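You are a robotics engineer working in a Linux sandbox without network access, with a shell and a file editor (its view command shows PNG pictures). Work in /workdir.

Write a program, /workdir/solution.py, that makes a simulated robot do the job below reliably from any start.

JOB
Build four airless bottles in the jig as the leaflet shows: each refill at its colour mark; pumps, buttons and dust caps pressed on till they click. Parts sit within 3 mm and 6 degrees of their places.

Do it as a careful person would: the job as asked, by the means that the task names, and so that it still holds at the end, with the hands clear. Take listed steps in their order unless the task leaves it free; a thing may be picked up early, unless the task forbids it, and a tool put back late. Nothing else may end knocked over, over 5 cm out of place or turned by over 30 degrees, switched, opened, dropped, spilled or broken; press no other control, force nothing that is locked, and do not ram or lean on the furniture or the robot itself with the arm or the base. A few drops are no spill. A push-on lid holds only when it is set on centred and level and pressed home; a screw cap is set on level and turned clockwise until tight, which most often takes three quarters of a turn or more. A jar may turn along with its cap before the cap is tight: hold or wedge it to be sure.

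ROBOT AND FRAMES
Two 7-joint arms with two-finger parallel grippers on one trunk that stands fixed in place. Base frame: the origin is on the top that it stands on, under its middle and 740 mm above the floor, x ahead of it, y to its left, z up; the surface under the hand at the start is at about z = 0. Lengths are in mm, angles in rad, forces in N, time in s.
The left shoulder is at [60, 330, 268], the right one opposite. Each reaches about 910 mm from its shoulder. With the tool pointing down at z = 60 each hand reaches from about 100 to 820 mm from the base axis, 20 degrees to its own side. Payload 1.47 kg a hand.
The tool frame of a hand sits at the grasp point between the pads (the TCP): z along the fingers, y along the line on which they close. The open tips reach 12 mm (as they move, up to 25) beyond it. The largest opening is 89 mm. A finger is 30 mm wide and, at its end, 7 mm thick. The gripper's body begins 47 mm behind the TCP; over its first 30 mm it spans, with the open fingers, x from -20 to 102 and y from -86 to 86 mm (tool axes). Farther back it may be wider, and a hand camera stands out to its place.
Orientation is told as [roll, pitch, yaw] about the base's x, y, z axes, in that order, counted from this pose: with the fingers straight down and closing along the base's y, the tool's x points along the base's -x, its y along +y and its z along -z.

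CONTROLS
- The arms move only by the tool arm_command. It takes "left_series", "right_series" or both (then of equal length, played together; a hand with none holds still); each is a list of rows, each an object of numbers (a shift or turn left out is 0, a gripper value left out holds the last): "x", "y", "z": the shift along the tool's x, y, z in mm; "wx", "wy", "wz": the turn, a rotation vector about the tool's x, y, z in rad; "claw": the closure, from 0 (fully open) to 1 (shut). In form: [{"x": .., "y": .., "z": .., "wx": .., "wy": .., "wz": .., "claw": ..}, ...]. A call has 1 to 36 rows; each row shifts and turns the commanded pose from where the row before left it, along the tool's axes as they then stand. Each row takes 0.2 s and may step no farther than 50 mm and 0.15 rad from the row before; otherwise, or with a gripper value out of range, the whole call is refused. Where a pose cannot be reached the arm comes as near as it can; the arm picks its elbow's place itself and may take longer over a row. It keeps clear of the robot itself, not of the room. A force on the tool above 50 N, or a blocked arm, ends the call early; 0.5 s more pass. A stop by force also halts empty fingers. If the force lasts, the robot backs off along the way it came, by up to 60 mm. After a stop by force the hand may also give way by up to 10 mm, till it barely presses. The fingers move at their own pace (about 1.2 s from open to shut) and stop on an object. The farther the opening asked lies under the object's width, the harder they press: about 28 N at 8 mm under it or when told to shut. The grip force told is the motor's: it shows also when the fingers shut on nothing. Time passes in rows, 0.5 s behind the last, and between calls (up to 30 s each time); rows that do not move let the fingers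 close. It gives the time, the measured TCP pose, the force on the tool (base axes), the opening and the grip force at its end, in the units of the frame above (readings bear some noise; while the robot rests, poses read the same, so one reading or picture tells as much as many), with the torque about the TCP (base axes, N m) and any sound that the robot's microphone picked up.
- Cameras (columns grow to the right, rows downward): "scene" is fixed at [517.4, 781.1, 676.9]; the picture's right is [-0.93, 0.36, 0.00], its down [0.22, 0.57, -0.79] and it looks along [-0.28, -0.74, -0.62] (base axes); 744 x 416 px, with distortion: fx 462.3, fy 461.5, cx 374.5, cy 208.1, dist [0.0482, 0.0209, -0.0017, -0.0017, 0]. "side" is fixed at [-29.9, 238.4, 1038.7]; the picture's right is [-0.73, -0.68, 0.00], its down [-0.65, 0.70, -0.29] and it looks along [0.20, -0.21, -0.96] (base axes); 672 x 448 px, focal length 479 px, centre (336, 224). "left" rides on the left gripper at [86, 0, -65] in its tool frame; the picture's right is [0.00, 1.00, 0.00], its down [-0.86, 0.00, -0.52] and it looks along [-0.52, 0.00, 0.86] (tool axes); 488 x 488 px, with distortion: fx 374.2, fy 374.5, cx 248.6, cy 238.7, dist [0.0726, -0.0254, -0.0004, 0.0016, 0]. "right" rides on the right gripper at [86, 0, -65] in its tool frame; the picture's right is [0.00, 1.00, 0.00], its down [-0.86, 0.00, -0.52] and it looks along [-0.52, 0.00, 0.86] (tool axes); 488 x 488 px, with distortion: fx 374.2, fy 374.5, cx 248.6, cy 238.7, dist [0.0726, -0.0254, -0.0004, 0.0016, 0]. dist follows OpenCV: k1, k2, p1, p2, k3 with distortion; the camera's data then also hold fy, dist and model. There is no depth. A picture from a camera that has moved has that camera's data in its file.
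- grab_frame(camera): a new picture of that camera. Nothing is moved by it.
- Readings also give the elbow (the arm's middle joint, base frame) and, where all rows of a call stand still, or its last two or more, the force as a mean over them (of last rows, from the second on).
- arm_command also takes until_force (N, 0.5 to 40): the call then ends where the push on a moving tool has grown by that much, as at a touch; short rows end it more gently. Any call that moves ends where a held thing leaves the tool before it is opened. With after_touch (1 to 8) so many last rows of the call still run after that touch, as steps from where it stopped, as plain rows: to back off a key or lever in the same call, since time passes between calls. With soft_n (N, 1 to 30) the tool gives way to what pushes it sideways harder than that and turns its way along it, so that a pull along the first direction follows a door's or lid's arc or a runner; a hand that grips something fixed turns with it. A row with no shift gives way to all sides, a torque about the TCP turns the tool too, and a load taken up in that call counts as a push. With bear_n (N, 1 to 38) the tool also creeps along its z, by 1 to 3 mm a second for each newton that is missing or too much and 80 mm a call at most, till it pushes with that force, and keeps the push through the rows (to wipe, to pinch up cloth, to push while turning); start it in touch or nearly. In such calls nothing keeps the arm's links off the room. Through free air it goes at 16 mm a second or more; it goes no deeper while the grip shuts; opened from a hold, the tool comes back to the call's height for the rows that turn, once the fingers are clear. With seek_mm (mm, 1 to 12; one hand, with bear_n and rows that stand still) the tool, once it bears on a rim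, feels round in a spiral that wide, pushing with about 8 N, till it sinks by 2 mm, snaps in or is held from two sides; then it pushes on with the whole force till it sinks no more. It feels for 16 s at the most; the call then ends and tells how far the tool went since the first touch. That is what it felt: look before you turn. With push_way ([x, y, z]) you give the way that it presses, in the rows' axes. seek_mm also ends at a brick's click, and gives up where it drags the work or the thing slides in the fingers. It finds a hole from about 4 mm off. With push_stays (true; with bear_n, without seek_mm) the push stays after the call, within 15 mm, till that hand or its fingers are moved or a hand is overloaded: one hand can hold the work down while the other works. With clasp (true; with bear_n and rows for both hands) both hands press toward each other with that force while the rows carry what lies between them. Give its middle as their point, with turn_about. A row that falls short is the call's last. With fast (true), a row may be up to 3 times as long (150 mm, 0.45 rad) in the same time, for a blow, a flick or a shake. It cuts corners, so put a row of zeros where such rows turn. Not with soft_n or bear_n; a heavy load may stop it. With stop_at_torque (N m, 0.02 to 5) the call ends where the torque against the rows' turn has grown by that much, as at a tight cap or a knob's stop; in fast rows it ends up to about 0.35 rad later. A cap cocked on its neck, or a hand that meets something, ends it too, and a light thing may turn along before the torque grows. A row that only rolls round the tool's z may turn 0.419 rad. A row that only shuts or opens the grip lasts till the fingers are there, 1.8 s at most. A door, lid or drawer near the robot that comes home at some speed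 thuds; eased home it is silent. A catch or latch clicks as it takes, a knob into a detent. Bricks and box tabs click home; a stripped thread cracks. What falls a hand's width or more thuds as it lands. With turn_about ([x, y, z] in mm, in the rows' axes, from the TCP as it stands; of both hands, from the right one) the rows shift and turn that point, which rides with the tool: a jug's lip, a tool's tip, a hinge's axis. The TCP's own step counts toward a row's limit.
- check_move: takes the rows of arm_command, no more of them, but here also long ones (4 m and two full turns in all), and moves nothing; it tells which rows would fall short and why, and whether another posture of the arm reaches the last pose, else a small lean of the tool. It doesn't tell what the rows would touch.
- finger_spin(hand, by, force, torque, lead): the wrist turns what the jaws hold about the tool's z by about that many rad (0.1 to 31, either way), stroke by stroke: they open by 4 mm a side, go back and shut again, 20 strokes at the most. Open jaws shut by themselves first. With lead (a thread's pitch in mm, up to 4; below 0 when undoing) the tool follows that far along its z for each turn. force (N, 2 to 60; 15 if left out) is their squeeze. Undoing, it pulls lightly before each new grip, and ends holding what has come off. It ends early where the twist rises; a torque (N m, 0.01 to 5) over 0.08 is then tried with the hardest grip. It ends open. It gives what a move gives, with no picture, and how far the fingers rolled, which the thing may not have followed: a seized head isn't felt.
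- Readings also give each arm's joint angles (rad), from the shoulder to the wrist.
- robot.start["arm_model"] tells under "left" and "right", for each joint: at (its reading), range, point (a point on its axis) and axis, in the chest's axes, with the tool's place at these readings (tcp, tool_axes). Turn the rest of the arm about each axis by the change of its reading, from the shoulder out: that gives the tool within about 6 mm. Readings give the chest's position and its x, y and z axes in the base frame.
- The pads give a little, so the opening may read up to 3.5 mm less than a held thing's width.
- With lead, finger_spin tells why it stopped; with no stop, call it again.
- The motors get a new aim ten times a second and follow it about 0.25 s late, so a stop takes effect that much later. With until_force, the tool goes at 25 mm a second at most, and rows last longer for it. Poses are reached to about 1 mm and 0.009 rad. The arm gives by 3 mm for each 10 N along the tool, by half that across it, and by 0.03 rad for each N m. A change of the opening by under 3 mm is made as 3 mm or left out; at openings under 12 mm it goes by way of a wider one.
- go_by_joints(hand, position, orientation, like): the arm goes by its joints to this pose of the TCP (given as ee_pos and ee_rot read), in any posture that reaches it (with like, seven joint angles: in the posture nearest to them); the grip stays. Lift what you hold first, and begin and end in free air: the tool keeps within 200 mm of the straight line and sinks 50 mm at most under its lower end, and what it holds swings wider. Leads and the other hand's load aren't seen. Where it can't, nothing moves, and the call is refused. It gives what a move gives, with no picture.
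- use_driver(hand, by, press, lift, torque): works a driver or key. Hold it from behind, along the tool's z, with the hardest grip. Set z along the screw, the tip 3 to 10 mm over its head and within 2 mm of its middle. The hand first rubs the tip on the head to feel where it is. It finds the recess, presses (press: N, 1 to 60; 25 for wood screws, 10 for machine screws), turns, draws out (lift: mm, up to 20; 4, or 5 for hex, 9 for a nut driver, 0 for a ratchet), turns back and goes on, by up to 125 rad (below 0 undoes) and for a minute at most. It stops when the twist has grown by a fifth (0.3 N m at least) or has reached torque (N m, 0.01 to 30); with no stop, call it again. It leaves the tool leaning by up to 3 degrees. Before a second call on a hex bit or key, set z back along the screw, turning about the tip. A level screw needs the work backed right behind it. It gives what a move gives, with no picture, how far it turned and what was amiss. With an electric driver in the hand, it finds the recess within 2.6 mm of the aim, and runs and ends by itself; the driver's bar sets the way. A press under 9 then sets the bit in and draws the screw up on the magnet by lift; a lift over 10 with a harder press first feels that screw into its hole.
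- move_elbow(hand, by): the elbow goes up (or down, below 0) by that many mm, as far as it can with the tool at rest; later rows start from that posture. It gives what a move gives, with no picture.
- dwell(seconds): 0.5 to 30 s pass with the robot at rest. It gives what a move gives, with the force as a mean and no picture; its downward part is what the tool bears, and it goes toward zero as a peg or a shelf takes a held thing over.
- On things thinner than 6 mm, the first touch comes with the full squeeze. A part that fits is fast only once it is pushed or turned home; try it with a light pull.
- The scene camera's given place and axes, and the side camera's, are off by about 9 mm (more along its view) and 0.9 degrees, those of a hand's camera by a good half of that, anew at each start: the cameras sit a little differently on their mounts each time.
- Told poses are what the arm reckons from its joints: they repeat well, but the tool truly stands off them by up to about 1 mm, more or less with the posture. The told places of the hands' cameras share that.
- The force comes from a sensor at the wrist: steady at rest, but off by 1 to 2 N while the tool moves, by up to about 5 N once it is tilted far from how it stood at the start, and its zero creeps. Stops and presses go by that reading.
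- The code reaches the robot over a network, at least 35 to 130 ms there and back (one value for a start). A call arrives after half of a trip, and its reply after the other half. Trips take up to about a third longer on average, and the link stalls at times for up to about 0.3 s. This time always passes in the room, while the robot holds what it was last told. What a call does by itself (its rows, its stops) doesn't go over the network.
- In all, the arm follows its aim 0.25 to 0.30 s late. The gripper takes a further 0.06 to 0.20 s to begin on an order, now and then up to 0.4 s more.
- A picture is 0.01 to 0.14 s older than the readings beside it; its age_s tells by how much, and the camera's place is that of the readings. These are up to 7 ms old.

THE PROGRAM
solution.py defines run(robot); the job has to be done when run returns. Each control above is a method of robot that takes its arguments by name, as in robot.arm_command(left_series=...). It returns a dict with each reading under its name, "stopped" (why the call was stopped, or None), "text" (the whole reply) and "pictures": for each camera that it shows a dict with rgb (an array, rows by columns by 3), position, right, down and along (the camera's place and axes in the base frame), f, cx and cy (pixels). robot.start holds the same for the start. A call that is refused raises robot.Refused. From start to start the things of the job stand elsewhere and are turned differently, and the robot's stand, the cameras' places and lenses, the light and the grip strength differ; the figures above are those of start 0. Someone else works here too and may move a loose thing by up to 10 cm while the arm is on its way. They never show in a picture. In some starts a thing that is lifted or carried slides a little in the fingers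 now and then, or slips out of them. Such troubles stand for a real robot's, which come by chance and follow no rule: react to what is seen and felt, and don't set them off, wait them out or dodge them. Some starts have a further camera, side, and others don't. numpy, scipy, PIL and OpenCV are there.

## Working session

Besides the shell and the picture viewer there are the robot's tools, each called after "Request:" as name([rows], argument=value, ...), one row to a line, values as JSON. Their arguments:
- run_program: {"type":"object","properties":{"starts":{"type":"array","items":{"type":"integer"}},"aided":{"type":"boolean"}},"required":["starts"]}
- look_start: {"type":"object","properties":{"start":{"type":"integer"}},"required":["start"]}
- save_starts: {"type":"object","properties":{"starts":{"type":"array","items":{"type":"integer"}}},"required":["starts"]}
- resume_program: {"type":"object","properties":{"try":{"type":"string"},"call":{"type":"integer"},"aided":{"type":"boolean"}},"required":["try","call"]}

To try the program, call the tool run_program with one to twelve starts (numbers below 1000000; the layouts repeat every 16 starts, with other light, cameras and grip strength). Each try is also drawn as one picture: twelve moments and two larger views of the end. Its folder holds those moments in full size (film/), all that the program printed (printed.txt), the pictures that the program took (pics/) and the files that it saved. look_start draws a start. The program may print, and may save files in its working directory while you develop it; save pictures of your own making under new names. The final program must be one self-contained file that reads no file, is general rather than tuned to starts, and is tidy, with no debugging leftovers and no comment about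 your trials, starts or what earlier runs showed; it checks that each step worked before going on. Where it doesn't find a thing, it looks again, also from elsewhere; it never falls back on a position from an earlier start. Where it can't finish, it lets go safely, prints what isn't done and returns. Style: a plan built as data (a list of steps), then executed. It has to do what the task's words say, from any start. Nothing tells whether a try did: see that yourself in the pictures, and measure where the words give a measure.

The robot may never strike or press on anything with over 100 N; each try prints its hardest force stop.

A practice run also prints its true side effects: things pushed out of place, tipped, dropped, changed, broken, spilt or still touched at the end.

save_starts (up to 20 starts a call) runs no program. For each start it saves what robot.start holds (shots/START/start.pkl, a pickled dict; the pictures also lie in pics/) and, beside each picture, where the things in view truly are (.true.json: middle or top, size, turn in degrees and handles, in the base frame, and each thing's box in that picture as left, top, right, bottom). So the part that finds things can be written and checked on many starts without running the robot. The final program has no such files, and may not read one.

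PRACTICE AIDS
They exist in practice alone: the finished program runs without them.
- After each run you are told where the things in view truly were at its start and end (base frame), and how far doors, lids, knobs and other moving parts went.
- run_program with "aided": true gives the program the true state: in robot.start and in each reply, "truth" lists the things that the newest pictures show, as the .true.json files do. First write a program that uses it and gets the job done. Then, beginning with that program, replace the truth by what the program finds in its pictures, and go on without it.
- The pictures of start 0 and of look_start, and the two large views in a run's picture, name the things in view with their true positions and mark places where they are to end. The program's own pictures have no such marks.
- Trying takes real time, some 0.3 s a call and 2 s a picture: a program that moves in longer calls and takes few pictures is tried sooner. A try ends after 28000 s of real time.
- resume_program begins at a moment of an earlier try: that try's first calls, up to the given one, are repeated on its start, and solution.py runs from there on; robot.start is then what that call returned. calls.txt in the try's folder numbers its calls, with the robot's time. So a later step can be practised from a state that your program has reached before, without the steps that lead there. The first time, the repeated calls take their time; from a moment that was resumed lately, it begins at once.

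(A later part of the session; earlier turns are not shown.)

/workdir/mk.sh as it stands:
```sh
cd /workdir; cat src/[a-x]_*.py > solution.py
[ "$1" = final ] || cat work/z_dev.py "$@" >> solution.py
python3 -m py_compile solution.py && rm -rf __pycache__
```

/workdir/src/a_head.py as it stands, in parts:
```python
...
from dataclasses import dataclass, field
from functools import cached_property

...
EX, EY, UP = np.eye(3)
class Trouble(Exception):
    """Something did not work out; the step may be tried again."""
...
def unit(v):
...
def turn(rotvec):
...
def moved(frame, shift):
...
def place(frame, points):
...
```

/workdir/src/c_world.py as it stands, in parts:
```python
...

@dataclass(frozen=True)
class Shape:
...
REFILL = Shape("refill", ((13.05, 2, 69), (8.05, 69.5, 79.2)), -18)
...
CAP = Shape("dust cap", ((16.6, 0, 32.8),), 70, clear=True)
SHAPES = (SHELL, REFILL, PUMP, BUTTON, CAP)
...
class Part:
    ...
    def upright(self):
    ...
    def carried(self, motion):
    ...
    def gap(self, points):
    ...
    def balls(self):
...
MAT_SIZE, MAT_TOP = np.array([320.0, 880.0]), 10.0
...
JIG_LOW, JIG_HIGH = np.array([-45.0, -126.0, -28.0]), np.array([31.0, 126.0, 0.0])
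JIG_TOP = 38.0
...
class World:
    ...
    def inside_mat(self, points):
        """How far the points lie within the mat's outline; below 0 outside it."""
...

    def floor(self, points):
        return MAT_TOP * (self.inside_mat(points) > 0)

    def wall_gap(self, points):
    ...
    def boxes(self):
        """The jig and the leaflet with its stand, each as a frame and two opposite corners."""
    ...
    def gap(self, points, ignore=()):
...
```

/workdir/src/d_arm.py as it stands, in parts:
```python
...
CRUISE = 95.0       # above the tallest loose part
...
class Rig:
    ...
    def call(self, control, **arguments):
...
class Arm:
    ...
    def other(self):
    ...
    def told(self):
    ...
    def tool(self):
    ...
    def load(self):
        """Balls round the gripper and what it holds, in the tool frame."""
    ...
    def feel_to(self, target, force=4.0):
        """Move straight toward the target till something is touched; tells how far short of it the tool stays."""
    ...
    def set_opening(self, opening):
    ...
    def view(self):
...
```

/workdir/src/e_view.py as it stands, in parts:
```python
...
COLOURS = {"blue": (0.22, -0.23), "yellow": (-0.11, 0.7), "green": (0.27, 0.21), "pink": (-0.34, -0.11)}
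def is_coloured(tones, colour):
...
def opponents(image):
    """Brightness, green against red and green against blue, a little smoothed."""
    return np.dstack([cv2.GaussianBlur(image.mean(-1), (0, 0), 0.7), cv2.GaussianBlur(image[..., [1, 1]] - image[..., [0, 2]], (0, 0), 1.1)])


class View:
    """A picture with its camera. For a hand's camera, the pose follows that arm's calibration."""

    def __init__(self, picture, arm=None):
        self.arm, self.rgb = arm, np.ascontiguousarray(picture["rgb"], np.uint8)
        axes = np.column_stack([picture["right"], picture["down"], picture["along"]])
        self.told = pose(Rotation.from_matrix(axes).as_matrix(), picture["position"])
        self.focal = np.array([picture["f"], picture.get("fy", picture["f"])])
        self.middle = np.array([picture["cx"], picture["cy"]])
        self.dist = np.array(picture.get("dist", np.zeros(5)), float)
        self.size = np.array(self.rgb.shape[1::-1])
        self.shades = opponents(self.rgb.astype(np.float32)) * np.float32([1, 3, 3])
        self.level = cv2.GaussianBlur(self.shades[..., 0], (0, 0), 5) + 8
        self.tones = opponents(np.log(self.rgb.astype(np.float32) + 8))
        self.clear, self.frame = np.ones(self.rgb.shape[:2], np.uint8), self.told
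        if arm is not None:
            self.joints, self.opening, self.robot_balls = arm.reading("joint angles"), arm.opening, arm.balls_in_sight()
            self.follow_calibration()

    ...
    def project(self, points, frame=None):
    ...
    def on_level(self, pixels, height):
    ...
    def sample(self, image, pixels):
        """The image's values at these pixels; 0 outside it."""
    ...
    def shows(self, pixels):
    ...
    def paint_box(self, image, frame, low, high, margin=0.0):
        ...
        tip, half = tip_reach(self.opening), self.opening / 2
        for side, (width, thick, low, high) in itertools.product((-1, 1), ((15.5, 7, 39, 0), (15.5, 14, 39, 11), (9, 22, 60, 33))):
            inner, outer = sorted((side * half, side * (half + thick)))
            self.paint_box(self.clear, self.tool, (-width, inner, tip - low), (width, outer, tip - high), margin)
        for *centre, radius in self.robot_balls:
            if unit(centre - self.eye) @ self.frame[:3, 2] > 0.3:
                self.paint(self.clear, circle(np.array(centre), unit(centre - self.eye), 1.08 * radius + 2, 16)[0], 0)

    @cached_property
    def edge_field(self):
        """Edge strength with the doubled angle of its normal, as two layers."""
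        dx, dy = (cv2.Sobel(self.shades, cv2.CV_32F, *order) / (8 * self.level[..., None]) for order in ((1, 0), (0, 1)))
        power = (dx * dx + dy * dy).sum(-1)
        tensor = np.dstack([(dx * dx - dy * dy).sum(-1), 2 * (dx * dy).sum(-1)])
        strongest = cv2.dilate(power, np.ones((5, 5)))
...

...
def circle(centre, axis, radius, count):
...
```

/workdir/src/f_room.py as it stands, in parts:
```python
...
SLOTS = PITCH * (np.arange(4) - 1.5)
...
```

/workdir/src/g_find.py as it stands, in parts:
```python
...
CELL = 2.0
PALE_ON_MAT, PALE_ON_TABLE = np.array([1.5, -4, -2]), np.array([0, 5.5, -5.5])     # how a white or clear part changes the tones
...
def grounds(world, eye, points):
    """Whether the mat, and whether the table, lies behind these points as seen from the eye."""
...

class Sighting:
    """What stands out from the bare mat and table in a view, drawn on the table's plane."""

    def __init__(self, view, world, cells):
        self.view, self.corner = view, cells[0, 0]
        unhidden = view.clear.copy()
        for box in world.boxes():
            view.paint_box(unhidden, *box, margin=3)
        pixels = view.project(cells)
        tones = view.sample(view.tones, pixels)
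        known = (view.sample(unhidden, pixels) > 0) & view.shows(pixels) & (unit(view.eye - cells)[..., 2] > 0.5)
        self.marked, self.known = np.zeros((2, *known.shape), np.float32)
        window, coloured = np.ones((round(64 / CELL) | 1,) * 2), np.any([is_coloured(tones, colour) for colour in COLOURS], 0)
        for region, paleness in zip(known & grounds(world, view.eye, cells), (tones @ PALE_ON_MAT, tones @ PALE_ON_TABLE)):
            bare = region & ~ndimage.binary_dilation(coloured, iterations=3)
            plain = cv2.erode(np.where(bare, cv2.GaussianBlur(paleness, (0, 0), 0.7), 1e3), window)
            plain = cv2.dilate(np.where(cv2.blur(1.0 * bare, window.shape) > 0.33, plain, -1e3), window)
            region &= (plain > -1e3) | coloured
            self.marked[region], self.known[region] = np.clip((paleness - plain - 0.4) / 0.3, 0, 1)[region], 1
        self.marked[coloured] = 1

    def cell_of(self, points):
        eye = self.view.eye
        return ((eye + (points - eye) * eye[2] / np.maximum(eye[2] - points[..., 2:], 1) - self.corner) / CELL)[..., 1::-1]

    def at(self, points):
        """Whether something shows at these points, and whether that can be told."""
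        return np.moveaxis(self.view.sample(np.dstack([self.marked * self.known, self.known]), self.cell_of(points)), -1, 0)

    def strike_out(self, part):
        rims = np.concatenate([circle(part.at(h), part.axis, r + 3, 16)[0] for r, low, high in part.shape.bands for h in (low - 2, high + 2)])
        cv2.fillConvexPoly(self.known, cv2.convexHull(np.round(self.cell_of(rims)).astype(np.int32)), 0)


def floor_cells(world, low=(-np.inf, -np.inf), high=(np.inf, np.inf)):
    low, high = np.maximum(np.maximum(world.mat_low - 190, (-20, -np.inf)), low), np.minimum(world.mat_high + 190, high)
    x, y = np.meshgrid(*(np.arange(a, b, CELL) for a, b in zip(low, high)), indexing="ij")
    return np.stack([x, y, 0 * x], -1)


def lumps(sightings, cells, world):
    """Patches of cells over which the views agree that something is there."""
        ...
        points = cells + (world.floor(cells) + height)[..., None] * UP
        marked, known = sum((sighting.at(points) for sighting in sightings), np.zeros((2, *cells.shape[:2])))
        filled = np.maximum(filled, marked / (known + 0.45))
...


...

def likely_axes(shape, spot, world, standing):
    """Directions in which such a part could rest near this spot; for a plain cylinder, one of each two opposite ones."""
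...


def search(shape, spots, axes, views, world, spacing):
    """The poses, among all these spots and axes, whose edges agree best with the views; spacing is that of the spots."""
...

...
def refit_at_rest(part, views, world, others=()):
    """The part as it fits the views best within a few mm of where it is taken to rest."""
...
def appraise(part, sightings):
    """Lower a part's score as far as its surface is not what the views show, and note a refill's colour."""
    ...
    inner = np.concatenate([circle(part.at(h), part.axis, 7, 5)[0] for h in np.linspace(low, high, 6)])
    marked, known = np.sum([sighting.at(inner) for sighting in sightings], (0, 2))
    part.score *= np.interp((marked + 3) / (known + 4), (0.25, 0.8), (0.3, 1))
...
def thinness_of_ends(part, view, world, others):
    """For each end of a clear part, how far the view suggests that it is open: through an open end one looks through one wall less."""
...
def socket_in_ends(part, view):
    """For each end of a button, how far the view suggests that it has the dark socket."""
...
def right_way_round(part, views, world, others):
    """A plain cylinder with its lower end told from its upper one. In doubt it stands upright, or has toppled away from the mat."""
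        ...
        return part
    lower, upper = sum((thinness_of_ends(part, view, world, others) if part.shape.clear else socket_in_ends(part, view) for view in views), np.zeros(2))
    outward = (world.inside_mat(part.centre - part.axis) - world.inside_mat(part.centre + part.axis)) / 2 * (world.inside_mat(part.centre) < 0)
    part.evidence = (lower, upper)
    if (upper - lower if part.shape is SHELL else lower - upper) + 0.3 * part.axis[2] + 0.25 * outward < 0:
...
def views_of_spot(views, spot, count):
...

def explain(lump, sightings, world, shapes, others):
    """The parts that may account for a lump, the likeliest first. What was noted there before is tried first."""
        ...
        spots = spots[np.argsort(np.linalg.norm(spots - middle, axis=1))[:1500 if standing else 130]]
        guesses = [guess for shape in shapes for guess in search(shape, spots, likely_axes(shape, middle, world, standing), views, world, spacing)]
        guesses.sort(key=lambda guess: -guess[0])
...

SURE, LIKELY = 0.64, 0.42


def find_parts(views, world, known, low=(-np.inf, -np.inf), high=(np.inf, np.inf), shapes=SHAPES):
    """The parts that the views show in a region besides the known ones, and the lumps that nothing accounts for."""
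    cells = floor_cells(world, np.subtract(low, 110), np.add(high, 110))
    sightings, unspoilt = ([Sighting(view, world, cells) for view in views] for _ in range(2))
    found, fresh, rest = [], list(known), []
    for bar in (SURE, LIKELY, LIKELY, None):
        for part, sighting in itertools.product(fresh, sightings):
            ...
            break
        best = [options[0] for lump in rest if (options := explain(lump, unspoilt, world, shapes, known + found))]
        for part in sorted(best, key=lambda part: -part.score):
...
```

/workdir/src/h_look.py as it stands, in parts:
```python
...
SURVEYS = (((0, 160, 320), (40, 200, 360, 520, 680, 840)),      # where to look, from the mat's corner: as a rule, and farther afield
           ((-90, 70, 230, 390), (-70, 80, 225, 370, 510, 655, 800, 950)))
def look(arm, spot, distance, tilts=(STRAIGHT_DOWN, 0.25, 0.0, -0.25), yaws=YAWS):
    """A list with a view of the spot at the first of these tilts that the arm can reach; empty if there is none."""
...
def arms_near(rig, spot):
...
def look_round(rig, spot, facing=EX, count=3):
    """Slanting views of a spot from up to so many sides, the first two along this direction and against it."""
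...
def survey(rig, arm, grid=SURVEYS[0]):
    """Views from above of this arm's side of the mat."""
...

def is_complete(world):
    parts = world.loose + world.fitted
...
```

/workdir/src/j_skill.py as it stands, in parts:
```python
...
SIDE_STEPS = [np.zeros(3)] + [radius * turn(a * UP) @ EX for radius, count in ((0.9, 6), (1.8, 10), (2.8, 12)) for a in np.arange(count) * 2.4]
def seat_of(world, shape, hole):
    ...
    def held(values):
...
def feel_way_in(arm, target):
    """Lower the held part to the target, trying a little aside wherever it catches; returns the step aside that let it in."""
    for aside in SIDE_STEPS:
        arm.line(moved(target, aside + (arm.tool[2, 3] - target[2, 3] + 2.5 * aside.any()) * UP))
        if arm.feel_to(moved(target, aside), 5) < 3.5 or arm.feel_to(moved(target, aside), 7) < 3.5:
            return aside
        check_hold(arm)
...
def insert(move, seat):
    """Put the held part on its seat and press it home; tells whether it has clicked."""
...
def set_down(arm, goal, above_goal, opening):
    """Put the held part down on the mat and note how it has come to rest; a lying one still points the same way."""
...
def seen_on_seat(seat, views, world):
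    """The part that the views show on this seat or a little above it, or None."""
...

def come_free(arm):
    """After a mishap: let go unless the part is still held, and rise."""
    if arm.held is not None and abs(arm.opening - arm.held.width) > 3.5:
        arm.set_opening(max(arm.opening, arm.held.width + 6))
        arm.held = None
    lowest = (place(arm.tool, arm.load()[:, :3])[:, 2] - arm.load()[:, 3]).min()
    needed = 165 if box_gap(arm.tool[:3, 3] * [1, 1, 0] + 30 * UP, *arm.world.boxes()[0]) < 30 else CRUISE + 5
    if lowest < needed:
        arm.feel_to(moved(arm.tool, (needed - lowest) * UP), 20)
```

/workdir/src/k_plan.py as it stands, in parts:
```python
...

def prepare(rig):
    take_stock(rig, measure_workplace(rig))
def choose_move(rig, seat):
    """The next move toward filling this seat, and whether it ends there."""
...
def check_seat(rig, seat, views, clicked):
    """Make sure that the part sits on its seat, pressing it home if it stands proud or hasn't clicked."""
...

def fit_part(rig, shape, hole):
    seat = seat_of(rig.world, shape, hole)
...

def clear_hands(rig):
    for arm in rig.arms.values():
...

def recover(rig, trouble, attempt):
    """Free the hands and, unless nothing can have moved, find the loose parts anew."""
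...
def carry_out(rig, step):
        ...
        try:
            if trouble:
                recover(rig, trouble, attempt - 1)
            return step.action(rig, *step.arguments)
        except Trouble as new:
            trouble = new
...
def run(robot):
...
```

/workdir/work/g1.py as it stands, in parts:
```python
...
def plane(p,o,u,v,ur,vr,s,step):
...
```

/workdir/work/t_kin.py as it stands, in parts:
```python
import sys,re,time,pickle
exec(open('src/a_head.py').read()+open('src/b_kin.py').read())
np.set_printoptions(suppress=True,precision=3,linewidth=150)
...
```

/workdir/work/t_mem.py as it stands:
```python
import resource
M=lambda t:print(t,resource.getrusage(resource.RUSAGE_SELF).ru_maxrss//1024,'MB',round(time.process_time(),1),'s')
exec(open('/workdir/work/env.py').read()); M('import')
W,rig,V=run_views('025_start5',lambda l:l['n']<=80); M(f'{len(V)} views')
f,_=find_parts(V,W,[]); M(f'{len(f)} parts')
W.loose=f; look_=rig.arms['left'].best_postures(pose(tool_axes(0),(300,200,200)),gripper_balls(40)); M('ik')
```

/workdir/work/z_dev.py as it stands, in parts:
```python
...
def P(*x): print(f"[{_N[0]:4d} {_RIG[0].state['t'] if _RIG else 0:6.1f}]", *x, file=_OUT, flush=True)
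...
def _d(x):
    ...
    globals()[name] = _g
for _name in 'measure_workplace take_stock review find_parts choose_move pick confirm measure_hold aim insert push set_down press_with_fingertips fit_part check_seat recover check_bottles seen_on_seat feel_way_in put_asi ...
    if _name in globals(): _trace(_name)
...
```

```bash
cd /workdir && python3 - <<'EOF'
def sub(f,a,b,n=1):
    s=open('src/'+f).read(); assert s.count(a)>=1,(f,a); open('src/'+f,'w').write(s.replace(a,b) if n==0 else s.replace(a,b,n))
sub('a_head.py','from functools import cached_property','from functools import lru_cache')
sub('e_view.py','''        self.shades = opponents(self.rgb.astype(np.float32)) * np.float32([1, 3, 3])
        self.level = cv2.GaussianBlur(self.shades[..., 0], (0, 0), 5) + 8
        self.tones = opponents(np.log(self.rgb.astype(np.float32) + 8))
''','')
sub('e_view.py','''class View:''','''def layer(compute):
    """An image derived from a view's picture, kept for the latest few views only."""
    return property(lru_cache(maxsize=8)(compute))


class View:''')
sub('e_view.py','''    @cached_property
    def edge_field''','''    @layer
    def shades(self):
        return opponents(self.rgb.astype(np.float32)) * np.float32([1, 3, 3])

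    @layer
    def tones(self):
        return opponents(np.log(self.rgb.astype(np.float32) + 8))

    @layer
    def level(self):
        return cv2.GaussianBlur(self.shades[..., 0], (0, 0), 5) + 8

    @layer
    def edge_field''')
sub('e_view.py','cv2.GaussianBlur(image.mean(-1), (0, 0), 0.7)','cv2.GaussianBlur(image @ np.full(3, 1 / 3, np.float32), (0, 0), 0.7)')
s=open('src/g_find.py').read(); a=s.index('class Sighting'); b=s.index('def floor_cells')
s=s[:a]+'''class Sighting:
    """What stands out from the bare mat and table in a view, drawn on the table's plane."""

    def __init__(self, view, world):
        in_sight = view.on_level(list(itertools.product(*np.linspace((0, 0), view.size, 3).T)), 0)[:, :2]
        cells = floor_cells(world, in_sight.min(0), in_sight.max(0))
        unhidden, pixels = view.clear.copy(), view.project(cells)
        for box in world.boxes():
            view.paint_box(unhidden, *box, margin=3)
        tones = view.sample(view.tones, pixels)
        shown = (view.sample(unhidden, pixels) > 0) & view.shows(pixels) & (unit(view.eye - cells)[..., 2] > 0.5)
        window, coloured = np.ones((round(64 / CELL) | 1,) * 2), np.any([is_coloured(tones, colour) for colour in COLOURS], 0)
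        self.view, self.corner, self.whole = view, cells[0, 0], np.zeros((*shown.shape, 2), np.float32)
        for region, paleness in zip(shown & grounds(world, view.eye, cells), (tones @ PALE_ON_MAT, tones @ PALE_ON_TABLE)):
            bare = region & ~ndimage.binary_dilation(coloured, iterations=3)
            plain = cv2.erode(np.where(bare, cv2.GaussianBlur(paleness, (0, 0), 0.7), 1e3), window)
            plain = cv2.dilate(np.where(cv2.blur(1.0 * bare, window.shape) > 0.33, plain, -1e3), window)
            region &= (plain > -1e3) | coloured
            self.whole[region] = np.stack([np.clip((paleness - plain - 0.4) / 0.3, coloured, 1), region], -1)[region]
        self.unexplained = self.whole.copy()

    def cell_of(self, points):
        eye = self.view.eye
        return ((eye + (points - eye) * eye[2] / np.maximum(eye[2] - points[..., 2:], 1) - self.corner) / CELL)[..., 1::-1]

    def at(self, drawing, points):
        """Whether something shows at these points, and whether that can be told."""
        return np.moveaxis(self.view.sample(drawing, self.cell_of(points)), -1, 0)

    def strike_out(self, part):
        rims = np.concatenate([circle(part.at(h), part.axis, r + 3, 16)[0] for r, low, high in part.shape.bands for h in (low - 2, high + 2)])
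        cv2.fillConvexPoly(self.unexplained, cv2.convexHull(np.round(self.cell_of(rims)).astype(np.int32)), 0)


'''+s[b:]
open('src/g_find.py','w').write(s)
sub('g_find.py','''    low, high = np.maximum(np.maximum(world.mat_low - 190, (-20, -np.inf)), low), np.minimum(world.mat_high + 190, high)
    x, y = np.meshgrid(*(np.arange(a, b, CELL) for a, b in zip(low, high)), indexing="ij")''','''    low, high = np.clip([low, high], np.maximum(world.mat_low - 190, (-20, -np.inf)), world.mat_high + 190)
    x, y = np.meshgrid(*(np.arange(a, b + CELL, CELL) for a, b in zip(low, high)), indexing="ij")''')
sub('g_find.py','sum((sighting.at(points) for sighting in sightings)','sum((sighting.at(sighting.unexplained, points) for sighting in sightings)')
sub('g_find.py','[sighting.at(inner) for sighting in sightings]','[sighting.at(sighting.whole, inner) for sighting in sightings]')
sub('g_find.py','''    cells = floor_cells(world, np.subtract(low, 110), np.add(high, 110))
    sightings, unspoilt = ([Sighting(view, world, cells) for view in views] for _ in range(2))
    found, fresh, rest = [], list(known), []
''','''    sightings = [Sighting(view, world) for view in views]
    found, fresh, rest = [], list(known), []
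''')
sub('g_find.py','explain(lump, unspoilt, world, shapes, known + found)','explain(lump, sightings, world, known + found)')
sub('g_find.py',', high=(np.inf, np.inf), shapes=SHAPES):',', high=(np.inf, np.inf)):')
sub('g_find.py','def explain(lump, sightings, world, shapes, others):','def explain(lump, sightings, world, others):')
sub('g_find.py','for shape in shapes for guess','for shape in SHAPES for guess')
EOF
cat >> work/t_mem.py <<'EOF'
if len(sys.argv)>1:
    import cProfile,pstats; W.loose=[]; cProfile.run('find_parts(V,W,[])','/tmp/p'); pstats.Stats('/tmp/p').sort_stats('cumtime').print_stats(16)
EOF
python3 work/t_mem.py p | cut -c1-130 | grep -v '^$'
```

```text
import 93 MB 0.6 s
33 views 130 MB 1.2 s
20 parts 373 MB 18.4 s
ik 373 MB 18.4 s
Thu Dec 31 15:24:43 2026    /tmp/p
         5143749 function calls (5125111 primitive calls) in 19.485 seconds
   Ordered by: cumulative time
   List reduced from 322 to 16 due to restriction <16>
   ncalls  tottime  percall  cumtime  percall filename:lineno(function)
        1    0.000    0.000   19.485   19.485 {built-in method builtins.exec}
        1    0.000    0.000   19.485   19.485 <string>:1(<module>)
        1    0.003    0.003   19.485   19.485 /workdir/src/g_find.py:283(find_parts)
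       29    0.009    0.000   13.535    0.467 /workdir/src/g_find.py:259(explain)
      344    0.772    0.002    7.061    0.021 /workdir/src/g_find.py:123(search)
      139    0.018    0.000    6.899    0.050 /workdir/src/g_find.py:175(refit_at_rest)
25274/6784    0.011    0.000    5.521    0.001 {built-in method builtins.max}
      417    0.002    0.000    5.515    0.013 /workdir/src/g_find.py:182(<genexpr>)
      278    0.006    0.000    5.513    0.020 /workdir/src/g_find.py:159(refit)
      278    0.206    0.001    4.594    0.017 /workdir/src/e_view.py:145(fit_edges)
4184/4036    0.178    0.000    3.720    0.001 {built-in method builtins.sum}
        4    0.036    0.009    3.351    0.838 /workdir/src/g_find.py:92(lumps)
   151069    3.037    0.000    3.037    0.000 {method 'reduce' of 'numpy.ufunc' objects}
      586    0.006    0.000    2.989    0.005 /workdir/src/g_find.py:77(at)
     8407    0.620    0.000    2.989    0.000 /workdir/src/g_find.py:21(part_edges)
      272    0.002    0.000    2.974    0.011 /workdir/src/g_find.py:97(<genexpr>)
```

```bash
cd /workdir && for r in 024_start9 024_start24; do grep -B7 -A5 'held thing left' runs/$r/out.txt | grep -vE 'confirm|! fit_part|> recover' | cut -c1-175 | sed 's/  */ /g' | awk '!s[$0]++' | head -34; grep 'review None' runs/$r/out.txt | cut -c1-110 | grep -E 'shell|refill'; done
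```

```text
[ 162 260.7] . r 21 {'until_force': 4.0} [152.5 230.2 36.6] F [-0.1 0.2 0.3] w 50.9 
[ 163 262.0] . r 1 [152.5 230.3 36.8] F [0. 0.2 0.4] w 32.9 
[ 164 263.8] . r 6 [153. 229.5 142.1] F [-0.4 0.2 0.2] w 32.9 
[ 164 263.8] < pick None 0.2s
[ 164 263.8] > set_down right shell[409. -19.4 26.5][-1. -0. 0.](0.00) [ 0.81 0.15 -0.11 2.13 0.02 0.87 -2.46] 51.10
[ 166 266.1] > measure_hold right
[ 167 266.1] < measure_hold [0. 0. 0.] shell[20.2 -0.1 21.4][1. 0. 0.02](0.78) 0.2s
[ 168 267.9] . r 4 [429.8 -19.1 62.6] F [-0.7 1. 1.3] w 24.0 stopped in row 4 (right hand): the held thing left the tool; the commanded pose is now the measured o
[ 168 267.9] ! set_down Trouble the right arm was stopped in row 4 (right hand): the held thing left the tool; the commanded pose is now the measured one
[ 169 269.1] . r 1 [429.8 -19.2 62.5] F [-0.1 0.5 0.2] w 39.1 
[ 170 276.1] . r 32 {'until_force': 20} [430.6 -19.3 123.5] F [0. 0. 0.4] w 39.1 
[ 212 325.0] > take_stock []
[ 212 325.0] > find_parts [] [shell[289.6 26.6 53. ](0.00) shell[289.6 88.6 53. ](0.00) shell[289.7 150.6 53. ](0.00)]
[ 212 325.0] < find_parts [[button[ 260.6 -262.8 18.3](0.91[ 0. -0.5]) button[ 407.6 -228.7 18.3](0.91[ 0. -0.7]) button[ 504.6 -291.6 18.3](0.90[ 0. -0.8]) refill
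--
[ 242 390.5] . l 2 [397.6 -21.3 90.2] F [ 0.6 -0.2 0.5] w 51.6 
[ 244 391.4] . l 1 [397. -20.8 84.7] F [ 0.6 0.6 -0.5] w 51.6 
[ 245 396.2] . l 21 {'until_force': 4.0} [397.4 -20.6 45.2] F [0.4 0.3 0.2] w 51.6 
[ 246 398.1] . l 1 [397.4 -20.6 45.3] F [0.4 0.2 0.2] w 32.9 
[ 247 399.3] . l 5 [396.7 -19.9 121. ] F [ 0.4 0.5 -0.2] w 23.5 stopped in row 5 (left hand): the held thing left the tool; the commanded pose is now the measured on
[ 247 399.3] ! pick Trouble the left arm was stopped in row 5 (left hand): the held thing left the tool; the commanded pose is now the measured one
[ 248 400.3] . l 1 [397. -19.6 121.3] F [0.6 0.3 0.2] w 38.9 
[ 249 402.1] . l 6 {'until_force': 20} [397.2 -19.4 133.1] F [0.6 0.1 0. ] w 38.9 
[ 328 495.0] > take_stock []
[ 328 495.0] > find_parts [] [shell[289.6 26.6 53. ](0.00) shell[289.6 88.6 53. ](0.00) shell[289.7 150.6 53. ](0.00)]
[ 328 495.0] < find_parts [[button[ 260.9 -262.8 18.3](0.90[ 0. -1.]) refill[451.8 364.9 49.6]yellow(0.89) button[ 407.6 -228.6 18.3](0.88[ 0. -1.3]) refill[420.8 439
[  97  147.4]  < review None [shell[132.6 231.9  16.5][-0.98 -0.19  0.  ](0.67[-0.1  0.1])] 0.4s
[ 235  379.2]   < review None [shell[411.  -15.6  26.4][-1.    0.01  0.  ](0.69[-0.4  0.1])] 0.5s
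[ 340  532.4]   < review None [shell[405.8  68.8  26.6][-1.    0.08  0.  ](0.83[-0.4  0.1])] 0.5s
[ 378  596.1]   < review None [shell[424.7 -19.3  26.5][-1. -0.  0.](0.67[-0.4  0.1])] 0.3s
[ 405  636.1]   < review None [shell[ 440.8 -132.3   46.8](0.72[-0.6  0.6])] 0.3s
[ 244 386.1] . l 2 [423.9 339.4 139.2] F [-0.2 0.1 -0.2] w 43.7 
[ 246 387.1] . l 1 [423.8 338.6 133.8] F [-0.1 0.4 0. ] w 43.7 
[ 247 391.9] . l 21 {'until_force': 4.0} [424.3 339.4 94. ] F [-0.4 0.1 -0.2] w 43.7 
[ 248 393.5] . l 1 [424.4 339.4 94.1] F [-0.3 0.3 0.1] w 25.7 
[ 249 395.1] . l 5 [423.8 339. 189.1] F [ 0. -0.1 -0.5] w 16.3 stopped in row 5 (left hand): the held thing left the tool; the commanded pose is now the measured on
[ 249 395.1] ! pick Trouble the left arm was stopped in row 5 (left hand): the held thing left the tool; the commanded pose is now the measured one
[ 250 396.3] . l 1 [424. 338.9 189.3] F [-0.1 0.1 -0.3] w 31.7 
[ 293 443.4] > take_stock []
[ 293 443.4] > find_parts [] [shell[239.6 -23.3 53. ](0.00) shell[239.6 38.7 53. ](0.00) shell[239.6 100.7 53. ](0.00) shell[239.7 162.7 53. ](0.00) refill[239.6 -23.
[ 293 443.4] < find_parts [[button[ 276.8 -325.2 18.3](0.91[ 0. -0.7]) button[ 443.7 -184.2 18.3](0.91[ 0. -0.7]) refill[317.8 348. 49.6]pink(0.91) button[ 293.7 -2
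[ 293 443.4] > look_round [120.62 155.95 21.98] [-0.36 -0. 0.93]
--
[ 409 677.9] . l 2 [169.5 376.7 142.6] F [-0.1 0.5 0.4] w 44.4 
[ 411 678.9] . l 1 [170.2 377.4 137.5] F [-0.1 0.4 0.4] w 44.4 
[ 412 683.7] . l 21 {'until_force': 4.0} [169.1 377.2 97.5] F [0.2 0.6 0.4] w 44.4 
[ 413 685.6] . l 1 [169. 377.2 97.5] F [0. 0.6 0.6] w 25.7 
[ 414 687.3] . l 5 [168. 376.6 182.6] F [0. 0.5 0.3] w 17.3 stopped in row 5 (left hand): the held thing left the tool; the commanded pose is now the measured one 
[ 414 687.3] ! pick Trouble the left arm was stopped in row 5 (left hand): the held thing left the tool; the commanded pose is now the measured one
[ 415 688.3] . l 1 [167.8 376.5 182.7] F [0. 0.6 0.4] w 31.9 
[ 458 737.9] > take_stock []
[ 458 737.9] > find_parts [] [shell[239.6 -23.3 53. ](0.00) shell[239.6 38.7 53. ](0.00) shell[239.6 100.7 53. ](0.00) shell[239.7 162.7 53. ](0.00) refill[239.6 -23.
[ 458 737.9] < find_parts [[button[ 443.9 -184.1 18.3](0.92[ 0. -0.5]) refill[317.6 348. 49.6]pink(0.91) button[ 276.8 -325.1 18.3](0.90[ 0. -0.5]) button[ 293.8 -2
[ 458 737.9] > look_round [120.64 155.99 22.19] [-0.36 0. 0.93]
[ 315  492.9]   < review None [refill[407.2 392.9  23.1][-0.29  0.96  0.  ]yellow(0.79)] 0.4s
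[ 386  619.6]   < review None [refill[358.6 171.2  49.7]yellow(0.84)] 0.3s
[ 481  788.0]   < review None [refill[192.3 331.4  23.1][ 0.55 -0.84  0.  ]green(0.83)] 0.4s
[ 552  904.7]   < review None [refill[390.6 186.8  49.6]green(0.90)] 0.3s
```

```bash
cd /workdir && python3 - <<'EOF'
def sub(f,a,b,n=1):
    s=open('src/'+f).read(); assert s.count(a)>=1,(f,a); open('src/'+f,'w').write(s.replace(a,b) if n==0 else s.replace(a,b,n))
sub('c_world.py','''    def floor(self, points):
        return MAT_TOP * (self.inside_mat(points) > 0)
''','''    def over_jig(self, points, margin=0.0):
        if self.jig is None:
            return np.zeros(np.shape(points)[:-1], bool)
        local = (points[..., :2] - self.jig[:2, 3]) @ self.jig[:2, :2]
        return ((local > JIG_LOW[:2] - margin) & (local < JIG_HIGH[:2] + margin)).all(-1)

    def floor(self, points):
        return np.maximum(MAT_TOP * (self.inside_mat(points) > 0), JIG_TOP * self.over_jig(points))
''')
s=open('src/g_find.py').read(); a=s.index('def likely_axes'); b=s.index('def search')
s=s[:a]+'''def standing_axes(shape, spot, world):
    return [UP] if shape.plain or shape is REFILL else [UP, -UP]


def lying_axes(shape, spot, world):
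    """Directions in which such a part could lie, or lean on the mat's edge; for a plain cylinder, one of each two opposite ones."""
    count = 48 if shape.height > 50 else 20
    level = [turn(yaw * UP) @ EX for yaw in np.linspace(0, 2 * np.pi, count, endpoint=False)]
    axes = level[:count // 2] if shape.plain else level
    if abs(world.inside_mat(spot)) < shape.height / 2 + 22:
        beyond = np.r_[world.mat_low - spot[:2], spot[:2] - world.mat_high]
        for outward in np.array([-EX, -EY, EX, EY])[abs(beyond) < shape.height / 2 + 22]:
            axes = axes + [math.cos(tilt) * UP + math.sin(tilt) * outward for tilt in (0.36, 0.5, 0.66, 0.85, -0.5, -0.9)]
            sloped = [unit(way - UP * (way @ outward) * MAT_TOP / (0.7 * shape.height)) for way in level if abs(way @ outward) > 0.4]
            axes = axes + ([way for way in sloped if way[2] > 0] if shape.plain else sloped)
    return axes


def leaning_axes(shape, spot, world):
    """Directions spread evenly all round, for a part that leans on something."""
    count = 300 if shape.height > 50 else 120
    heights, yaws = 1 - 2 * (np.arange(count) + 0.5) / count, 2.39996 * np.arange(count)
    axes = np.column_stack([np.sqrt(1 - heights ** 2) * np.cos(yaws), np.sqrt(1 - heights ** 2) * np.sin(yaws), heights])
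    return axes[:count // 2] if shape.plain else axes


# The ways to rest that are searched, in turn: the axes, the spacing of the spots, and how many spots.
USUAL_RESTS = ((standing_axes, 2, 1500), (lying_axes, 3, 130))
ALL_RESTS = (*USUAL_RESTS, (leaning_axes, 4, 70))


'''+s[b:]
a=s.index('def explain'); b=s.index('SURE, LIKELY =')
s=s[:a]+'''def explain(lump, sightings, world, others, shapes, rests):
    """The part that accounts best for a lump, or None. What was noted there before is tried first."""
    middle = lump.mean(0)
    views = views_of_spot([sighting.view for sighting in sightings], middle + world.floor(middle) * UP, 5)
    sightings = [sighting for sighting in sightings if sighting.view in views]
    noted = [part for part in world.loose if part not in others and np.linalg.norm(lump - part.centre * [1, 1, 0], axis=1).min() < 6]
    found = [appraise(refit_at_rest(part, views, world, others), sightings) for part in noted if views]
    steps = np.array([(x, y, 0) for x in (-4, 0, 4) for y in (-4, 0, 4)])
    for axes_of, spacing, count in rests:
        if not views or any(part.score > SURE for part in found):
            break
        spots = spacing * np.unique(np.round((lump[:, None] + steps).reshape(-1, 3) / spacing), axis=0)
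        spots = spots[np.argsort(np.linalg.norm(spots - middle, axis=1))[:count]]
        guesses = [guess for shape in shapes for guess in search(shape, spots, np.array(axes_of(shape, middle, world)), views, world, spacing)]
        guesses.sort(key=lambda guess: -guess[0])
        found += [appraise(refit_at_rest(part, views, world, others), sightings) for score, part in guesses[:5] if score > 0.6 * guesses[0][0] > 0]
    return max(found, key=lambda part: part.score, default=None)


'''+s[b:]
a=s.index('def find_parts')
s=s[:a]+'''def find_parts(views, world, known, low=(-np.inf, -np.inf), high=(np.inf, np.inf), shapes=SHAPES, rests=USUAL_RESTS):
    """The parts that the views show in a region besides the known ones, and the lumps that nothing accounts for."""
    sightings = [Sighting(view, world) for view in views]
    found, fresh, rest = [], list(known), []
    for bar in (SURE, LIKELY, LIKELY, None):
        for part, sighting in itertools.product(fresh, sightings):
            sighting.strike_out(part)
        rest, fresh = lumps(sightings, floor_cells(world, low, high), world), []
        if bar is None:
            break
        best = [part for lump in rest if (part := explain(lump, sightings, world, known + found, shapes, rests))]
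        for part in sorted(best, key=lambda part: -part.score):
            if part.score > bar and stands_apart(part, known + found + fresh):
                fresh.append(part)
        found += fresh
    return [right_way_round(part, views, world, known + found) for part in found], rest


def stands_apart(part, others):
    return all(other.gap(part.balls()[:, :3]).min() > 0.6 * part.shape.radius for other in others)


def find_on_jig(views, world, shapes):
    """A part of one of these shapes that has come to rest on the jig's top or against its side, or None."""
    sightings, others = [Sighting(view, world) for view in views], world.loose + world.fitted
    tile = np.array([(x, y, 0) for x in range(-12, 13, 3) for y in range(-12, 13, 3)])
    middles = place(world.jig, [(x, y, 0) for x in range(-63, 50, 28) for y in range(-140, 141, 28)]) * [1, 1, 0]
    found = [explain(middle + tile, sightings, world, others, shapes, ALL_RESTS) for middle in middles]
    best = max((part for part in found if part and stands_apart(part, others)), key=lambda part: part.score, default=None)
    return right_way_round(best, views, world, others) if best and best.score > (SURE + LIKELY) / 2 else None
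'''
s=s.replace('''    lower, upper = sum((thinness_of_ends(part, view, world, others) if part.shape.clear else socket_in_ends(part, view) for view in views), np.zeros(2))
''','''    lower, upper = sum((thinness_of_ends(part, view, world, others) if part.shape.clear else socket_in_ends(part, view)
                        for view in views_of_spot(views, part.centre, 5)), np.zeros(2))
''')
open('src/g_find.py','w').write(s)

s=open('src/h_look.py').read(); a=s.index('def is_complete')
s=s[:a]+'''def missing_shapes(world):
    parts = world.loose + world.fitted
    short = [shape for shape in SHAPES if sum(part.shape is shape for part in parts) < len(SLOTS)]
    return short or [REFILL] * (not set(COLOURS) <= {part.colour for part in parts})


def take_stock(rig, views):
    """Note the loose parts that these views show, with a closer look at whatever is doubtful or doesn't stand upright."""
    world = rig.world
    world.loose, rest = find_parts(views, world, world.fitted)
    for part in [part for part in world.loose if part.score < SURE or not part.upright]:
        review(rig, part.centre, look_round(rig, part.centre, part.axis) + views_of_spot(views, part.centre, 2))
    for spot in [lump.mean(0) + 15 * UP for lump in sorted(rest, key=len, reverse=True)[:8]]:
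        if missing_shapes(world):
            review(rig, spot, look_round(rig, spot) + views_of_spot(views, spot, 2))


def search_jig(rig, shape):
    """Look whether such a part has fallen onto the jig."""
    world = rig.world
    views = [view for y in (-70, 70) for view in look_round(rig, place(world.jig, (0, y, 15)), world.jig[:3, 0], 2)]
    views += [view for y in (-70, 70) for view in look(arms_near(rig, place(world.jig, (0, y, 0)))[0], place(world.jig, (0, y, 0)), 280)]
    if part := find_on_jig(views, world, [shape]):
        world.loose.append(part)


def review(rig, spot, views, reach=30):
    """Replace what is noted near this spot by what these views show there."""
    world = rig.world
    others = [part for part in world.loose if np.linalg.norm((part.centre - spot)[:2]) > reach]
    found, _ = find_parts(views, world, others + world.fitted, spot[:2] - reach - 25, spot[:2] + reach + 25, ALL_RESTS)
    world.loose = others + found
'''
open('src/h_look.py','w').write(s)
sub('g_find.py',', shapes=SHAPES, rests=USUAL_RESTS):',', rests=USUAL_RESTS):')
sub('g_find.py','known + found, shapes, rests))]','known + found, SHAPES, rests))]')

sub('j_skill.py','''    for aside in SIDE_STEPS:
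''','''    clicks = arm.rig.clicks
    for aside in SIDE_STEPS:
''')
sub('j_skill.py','''        if arm.feel_to(moved(target, aside), 5) < 3.5 or arm.feel_to(moved(target, aside), 7) < 3.5:
''','''        if any(arm.feel_to(moved(target, aside), force) < 3.5 or arm.rig.clicks > clicks for force in (5, 7)):
''')
s=open('src/j_skill.py').read(); a=s.index('def come_free')
s=s[:a]+'''def come_free(arm):
    """After a mishap: open the fingers if the part is gone or already sits in its bottle, and rise."""
    over_jig = arm.world.over_jig(arm.tool[:3, 3], 30)
    if arm.held is not None:
        part = arm.held.carried(arm.tool)
        seated = part.upright and any(np.linalg.norm(part.foot - seat_of(arm.world, part.shape, hole).foot) < 4 for hole in range(len(SLOTS)))
        if seated or abs(arm.opening - arm.held.width) > 3.5:
            arm.set_opening(max(arm.opening, arm.held.width + 6))
            arm.held = None
    lowest = (place(arm.tool, arm.load()[:, :3])[:, 2] - arm.load()[:, 3]).min()
    needed = JIG_TOP + CAP.seat + CAP.height + 20 if over_jig else CRUISE + 5
    if lowest < needed:
        arm.feel_to(moved(arm.tool, (needed - lowest) * UP), 20)
'''
open('src/j_skill.py','w').write(s)

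s=open('src/k_plan.py').read()
a=s.index('def fit_part'); b=s.index('def clear_hands')
s=s[:a]+'''def bring_to_seat(rig, seat):
    """Fetch a part, standing it up first if need be, and put it on the seat."""
    for _ in range(6):
        move, final = choose_move(rig, seat)
        pick(move)
        if final:
            clicked = insert(move, seat)
            return check_seat(rig, seat, [move.arm.view()], clicked)
        set_down(move.arm, move.goal, move.above_goal, move.opening)
    raise Trouble(f"the {seat.shape.name} can't be brought into a handy position")


def fit_part(rig, attempt, shape, hole):
    """Fill one seat. After a mishap the part may already be there, or anywhere else."""
    world, seat = rig.world, seat_of(rig.world, shape, hole)
    views = look_round(rig, seat.centre) if attempt else []
    if views and seen_on_seat(seat, views, world):
        check_seat(rig, seat, views, False)
    else:
        if attempt:
            take_stock(rig, [view for arm in rig.arms.values() for view in survey(rig, arm, SURVEYS[0])])
        if attempt and shape in missing_shapes(world):
            search_jig(rig, shape)
        if attempt and shape in missing_shapes(world):
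            take_stock(rig, [view for arm in rig.arms.values() for view in survey(rig, arm, SURVEYS[1])])
        bring_to_seat(rig, seat)
    world.fitted.append(seat)


'''+s[b:]
a=s.index('def recover'); b=s.index('@dataclass')
s=s[:a]+s[b:]
s=s.replace('def prepare(rig):','def prepare(rig, attempt):').replace('def clear_hands(rig):','def clear_hands(rig, attempt=0):')
s=s.replace('''            if trouble:
                recover(rig, trouble, attempt - 1)
            return step.action(rig, *step.arguments)
''','''            if attempt:
                clear_hands(rig)
            return step.action(rig, attempt, *step.arguments)
''')
open('src/k_plan.py','w').write(s)
EOF
cat > work/z_drop.py <<'EOF'


# ---- development only: let parts fall on purpose, to test the recovery
_R = np.random.default_rng(int(time.time() * 1000) % 2 ** 31); _DROPS = {'left': 7}
def _drop(arm, where):
    part = arm.held.carried(arm.tool); P('DROP', where, _d(part)); w = arm.held.width; _DROPS['left'] -= 1
    arm.set_opening(min(w + 14, 89)); arm.rig.call('dwell', seconds=1.0); arm.set_opening(w - 9)
    raise Trouble('injected drop ' + where)
_pick0, _aim0, _check0, _bring0 = pick, aim, check_seat, bring_to_seat
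def pick(move):
    _pick0(move)
    if _DROPS['left'] and _R.uniform() < P_LIFT: _drop(move.arm, 'lift')
def aim(arm, seat):
    if _DROPS['left'] and _R.uniform() < P_HIGH: _drop(arm, 'high')
    r = _aim0(arm, seat)
    if _DROPS['left'] and _R.uniform() < P_HOVER: _drop(arm, 'hover')
    return r
P_LIFT, P_HIGH, P_HOVER = 0.10, 0.10, 0.08
EOF
sed -i 's/check_seat recover check_bottles/check_seat search_jig find_on_jig check_bottles/' work/z_dev.py
bash work/par.sh work/t_find.py 0 1 2 3 4 5 6 7 8 9 10 11 12 13 15 2>&1 | cut -c1-150 | head -40
```

```text
Traceback (most recent call last):
  File "/workdir/work/t_find.py", line 11, in <module>
    print(s,''.join(str(sum(p.shape is x for p in F)) for x in SHAPES),*[f"{100*min([p.score for p in F if p.shape is x]+[9]):.0f}" for x in SHAPES],'
                                                                                                                                                      
TypeError: '<' not supported between instances of 'tuple' and 'float'
Traceback (most recent call last):
  File "/workdir/work/t_find.py", line 11, in <module>
    print(s,''.join(str(sum(p.shape is x for p in F)) for x in SHAPES),*[f"{100*min([p.score for p in F if p.shape is x]+[9]):.0f}" for x in SHAPES],'
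                                                                                                                                                      
TypeError: '<' not supported between instances of 'tuple' and 'float'
```

```bash
cd /workdir && cat work/t_find.py work/par.sh
```

```text
exec(open('/workdir/work/env.py').read())
import os
exec(os.environ.get('X',''))
NAME={'outer shell':SHELL,'serum refill':REFILL,'airless pump':PUMP,'push button':BUTTON,'dust cap':CAP}
for s in [int(a) for a in sys.argv[1:]] or STARTS:
    W,arms,V=setup(s); t=time.time(); F,rest=find_parts(V,W,[]); T=truth(s); err=[]; notes=[]
    pickle.dump([(SHAPES.index(p.shape),p.foot,p.axis,p.colour,p.score) for p in F],open(f'/workdir/work/parts{s}.pkl','wb'))
    for q in T:
        p=min(F,key=lambda p:np.linalg.norm(p.centre-q['centre'])); d=p.centre-q['centre']
        if p.shape is not NAME[q['name']] or np.linalg.norm(d)>2.6 or abs(np.degrees(np.arccos(abs(p.axis[2])))-q['tilt'])>5: notes.append(f"BAD {q['name'].split()[1]}{np.int32(q['centre'])} t{q['tilt']}"+(f" got {p.shape.name} {d.round(1)} {p.score:.2f}" if np.linalg.norm(d)<20 else ' missed'))
    print(s,''.join(str(sum(p.shape is x for p in F)) for x in SHAPES),*[f"{100*min([p.score for p in F if p.shape is x]+[9]):.0f}" for x in SHAPES],'rest',*[np.int32([*l.mean(0)[:2],len(l)]) for l in rest],*notes,"flip",*[f"{p.shape.name}{np.int32(p.centre)}{p.axis.round(1)}{p.evidence:.1f}" for p in F if hasattr(p,"evidence") and (p.evidence<-0.05 or not p.upright)])
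export OMP_NUM_THREADS=1 OPENBLAS_NUM_THREADS=1
p=$1; shift; a=(); b=(); i=0; for s in "$@"; do if [ $((i%2)) = 0 ]; then a+=($s); else b+=($s); fi; i=$((i+1)); done
python3 $p ${a[@]} > /tmp/a.txt 2>&1 & python3 $p ${b[@]} > /tmp/b.txt 2>&1; wait
cat /tmp/a.txt /tmp/b.txt | sed 's/np.float64//g' | grep -v -e leaflet -e '^$' | cut -c1-260
```

```bash
cd /workdir && sed -i 's/,"flip",\*\[f"{p.shape.name}.*$/,"odd",*[f"{p.shape.name[:3]}{np.int32(p.centre[:2])}{p.axis.round(1)}" for p in F if p.shape.plain and not p.upright])/' work/t_find.py && bash work/par.sh work/t_find.py 0 1 2 3 4 5 6 7 8 9 10 11 12 13 15 2>&1 | sed 's/  */ /g' | cut -c1-200 | head -40
```

```text
0 44444 66 78 72 82 73 rest odd dus[ 528 -157][1. 0. 0.]
2 44444 74 81 73 80 71 rest odd
4 44444 71 76 73 80 83 rest [ 557 -497 40] odd but[ 527 -125][ 1. -0.2 -0. ]
6 44444 68 79 73 83 78 rest [517 140 45] odd
8 44444 79 78 76 79 68 rest [306 -4 71] odd dus[106 -48][-1. -0. -0.]
10 44444 75 78 73 85 80 rest [ 526 -218 61] odd but[ 176 -365][-0.5 -0. 0.9]
12 44444 64 77 77 87 79 rest odd
15 44444 76 80 75 69 71 rest [133 16 83] [183 -3 49] odd
1 44444 62 79 71 84 67 rest odd
3 44444 67 80 72 85 60 rest odd dus[ 540 -195][ 1. -0.1 0. ]
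5 44444 63 83 74 83 67 rest odd dus[ 538 -155][ 1. -0.2 -0. ] dus[ 164 -127][-1. 0. -0.]
7 44444 70 70 75 81 76 rest [250 23 28] odd but[ 531 -309][1. 0. 0.]
9 44444 63 82 73 82 74 rest odd dus[167 50][-0.3 -0.1 0.9] she[131 232][-1. -0.2 -0. ]
11 44444 66 81 75 85 70 rest [196 240 58] [349 59 39] odd dus[ 161 -283][-1. -0. -0.] dus[ 533 -288][ 1. -0. 0.]
13 44444 74 73 73 71 70 rest [300 76 34] [ 446 -230 57] odd dus[ 495 -230][ 1. -0.1 0. ]
```

```bash
cd /workdir && bash mk.sh work/z_drop.py; python3 - <<'EOF'
s=open('/workdir/work/sum.sh').read()
open('/workdir/work/sum.sh','w').write(r'''# short summary of runs: troubles, odd parts, pecks
for d in "$@"; do for r in runs/$d*; do echo "== $r $(tail -1 $r/calls.txt | cut -d' ' -f1,2) fitted $(grep -c '< fit_part' $r/out.txt) snaps $(grep -c ' snap' $r/out.txt) setdowns $(grep -c '> set_down' $r/out.txt) refused $(grep -c REFUSED $r/out.txt)"; grep -E '^\[[^]]*\] +! fit_part|< feel_way_in \[ ?-?([1-9]|0\.[0-9])|< feel_way_in \[[ -]*0\. +-?[0-9]\.[0-9]|< press|< find_on_jig|> put_aside|Error|DROP' $r/out.txt | grep -v 'injected' | sed 's/stopped in row [0-9]* ([a-z ]*)://; s/; the commanded.*//; s/  */ /g; s/! fit_part Trouble/!/' | cut -c1-130; done; done
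''')
EOF
```

```text
(no output)
```

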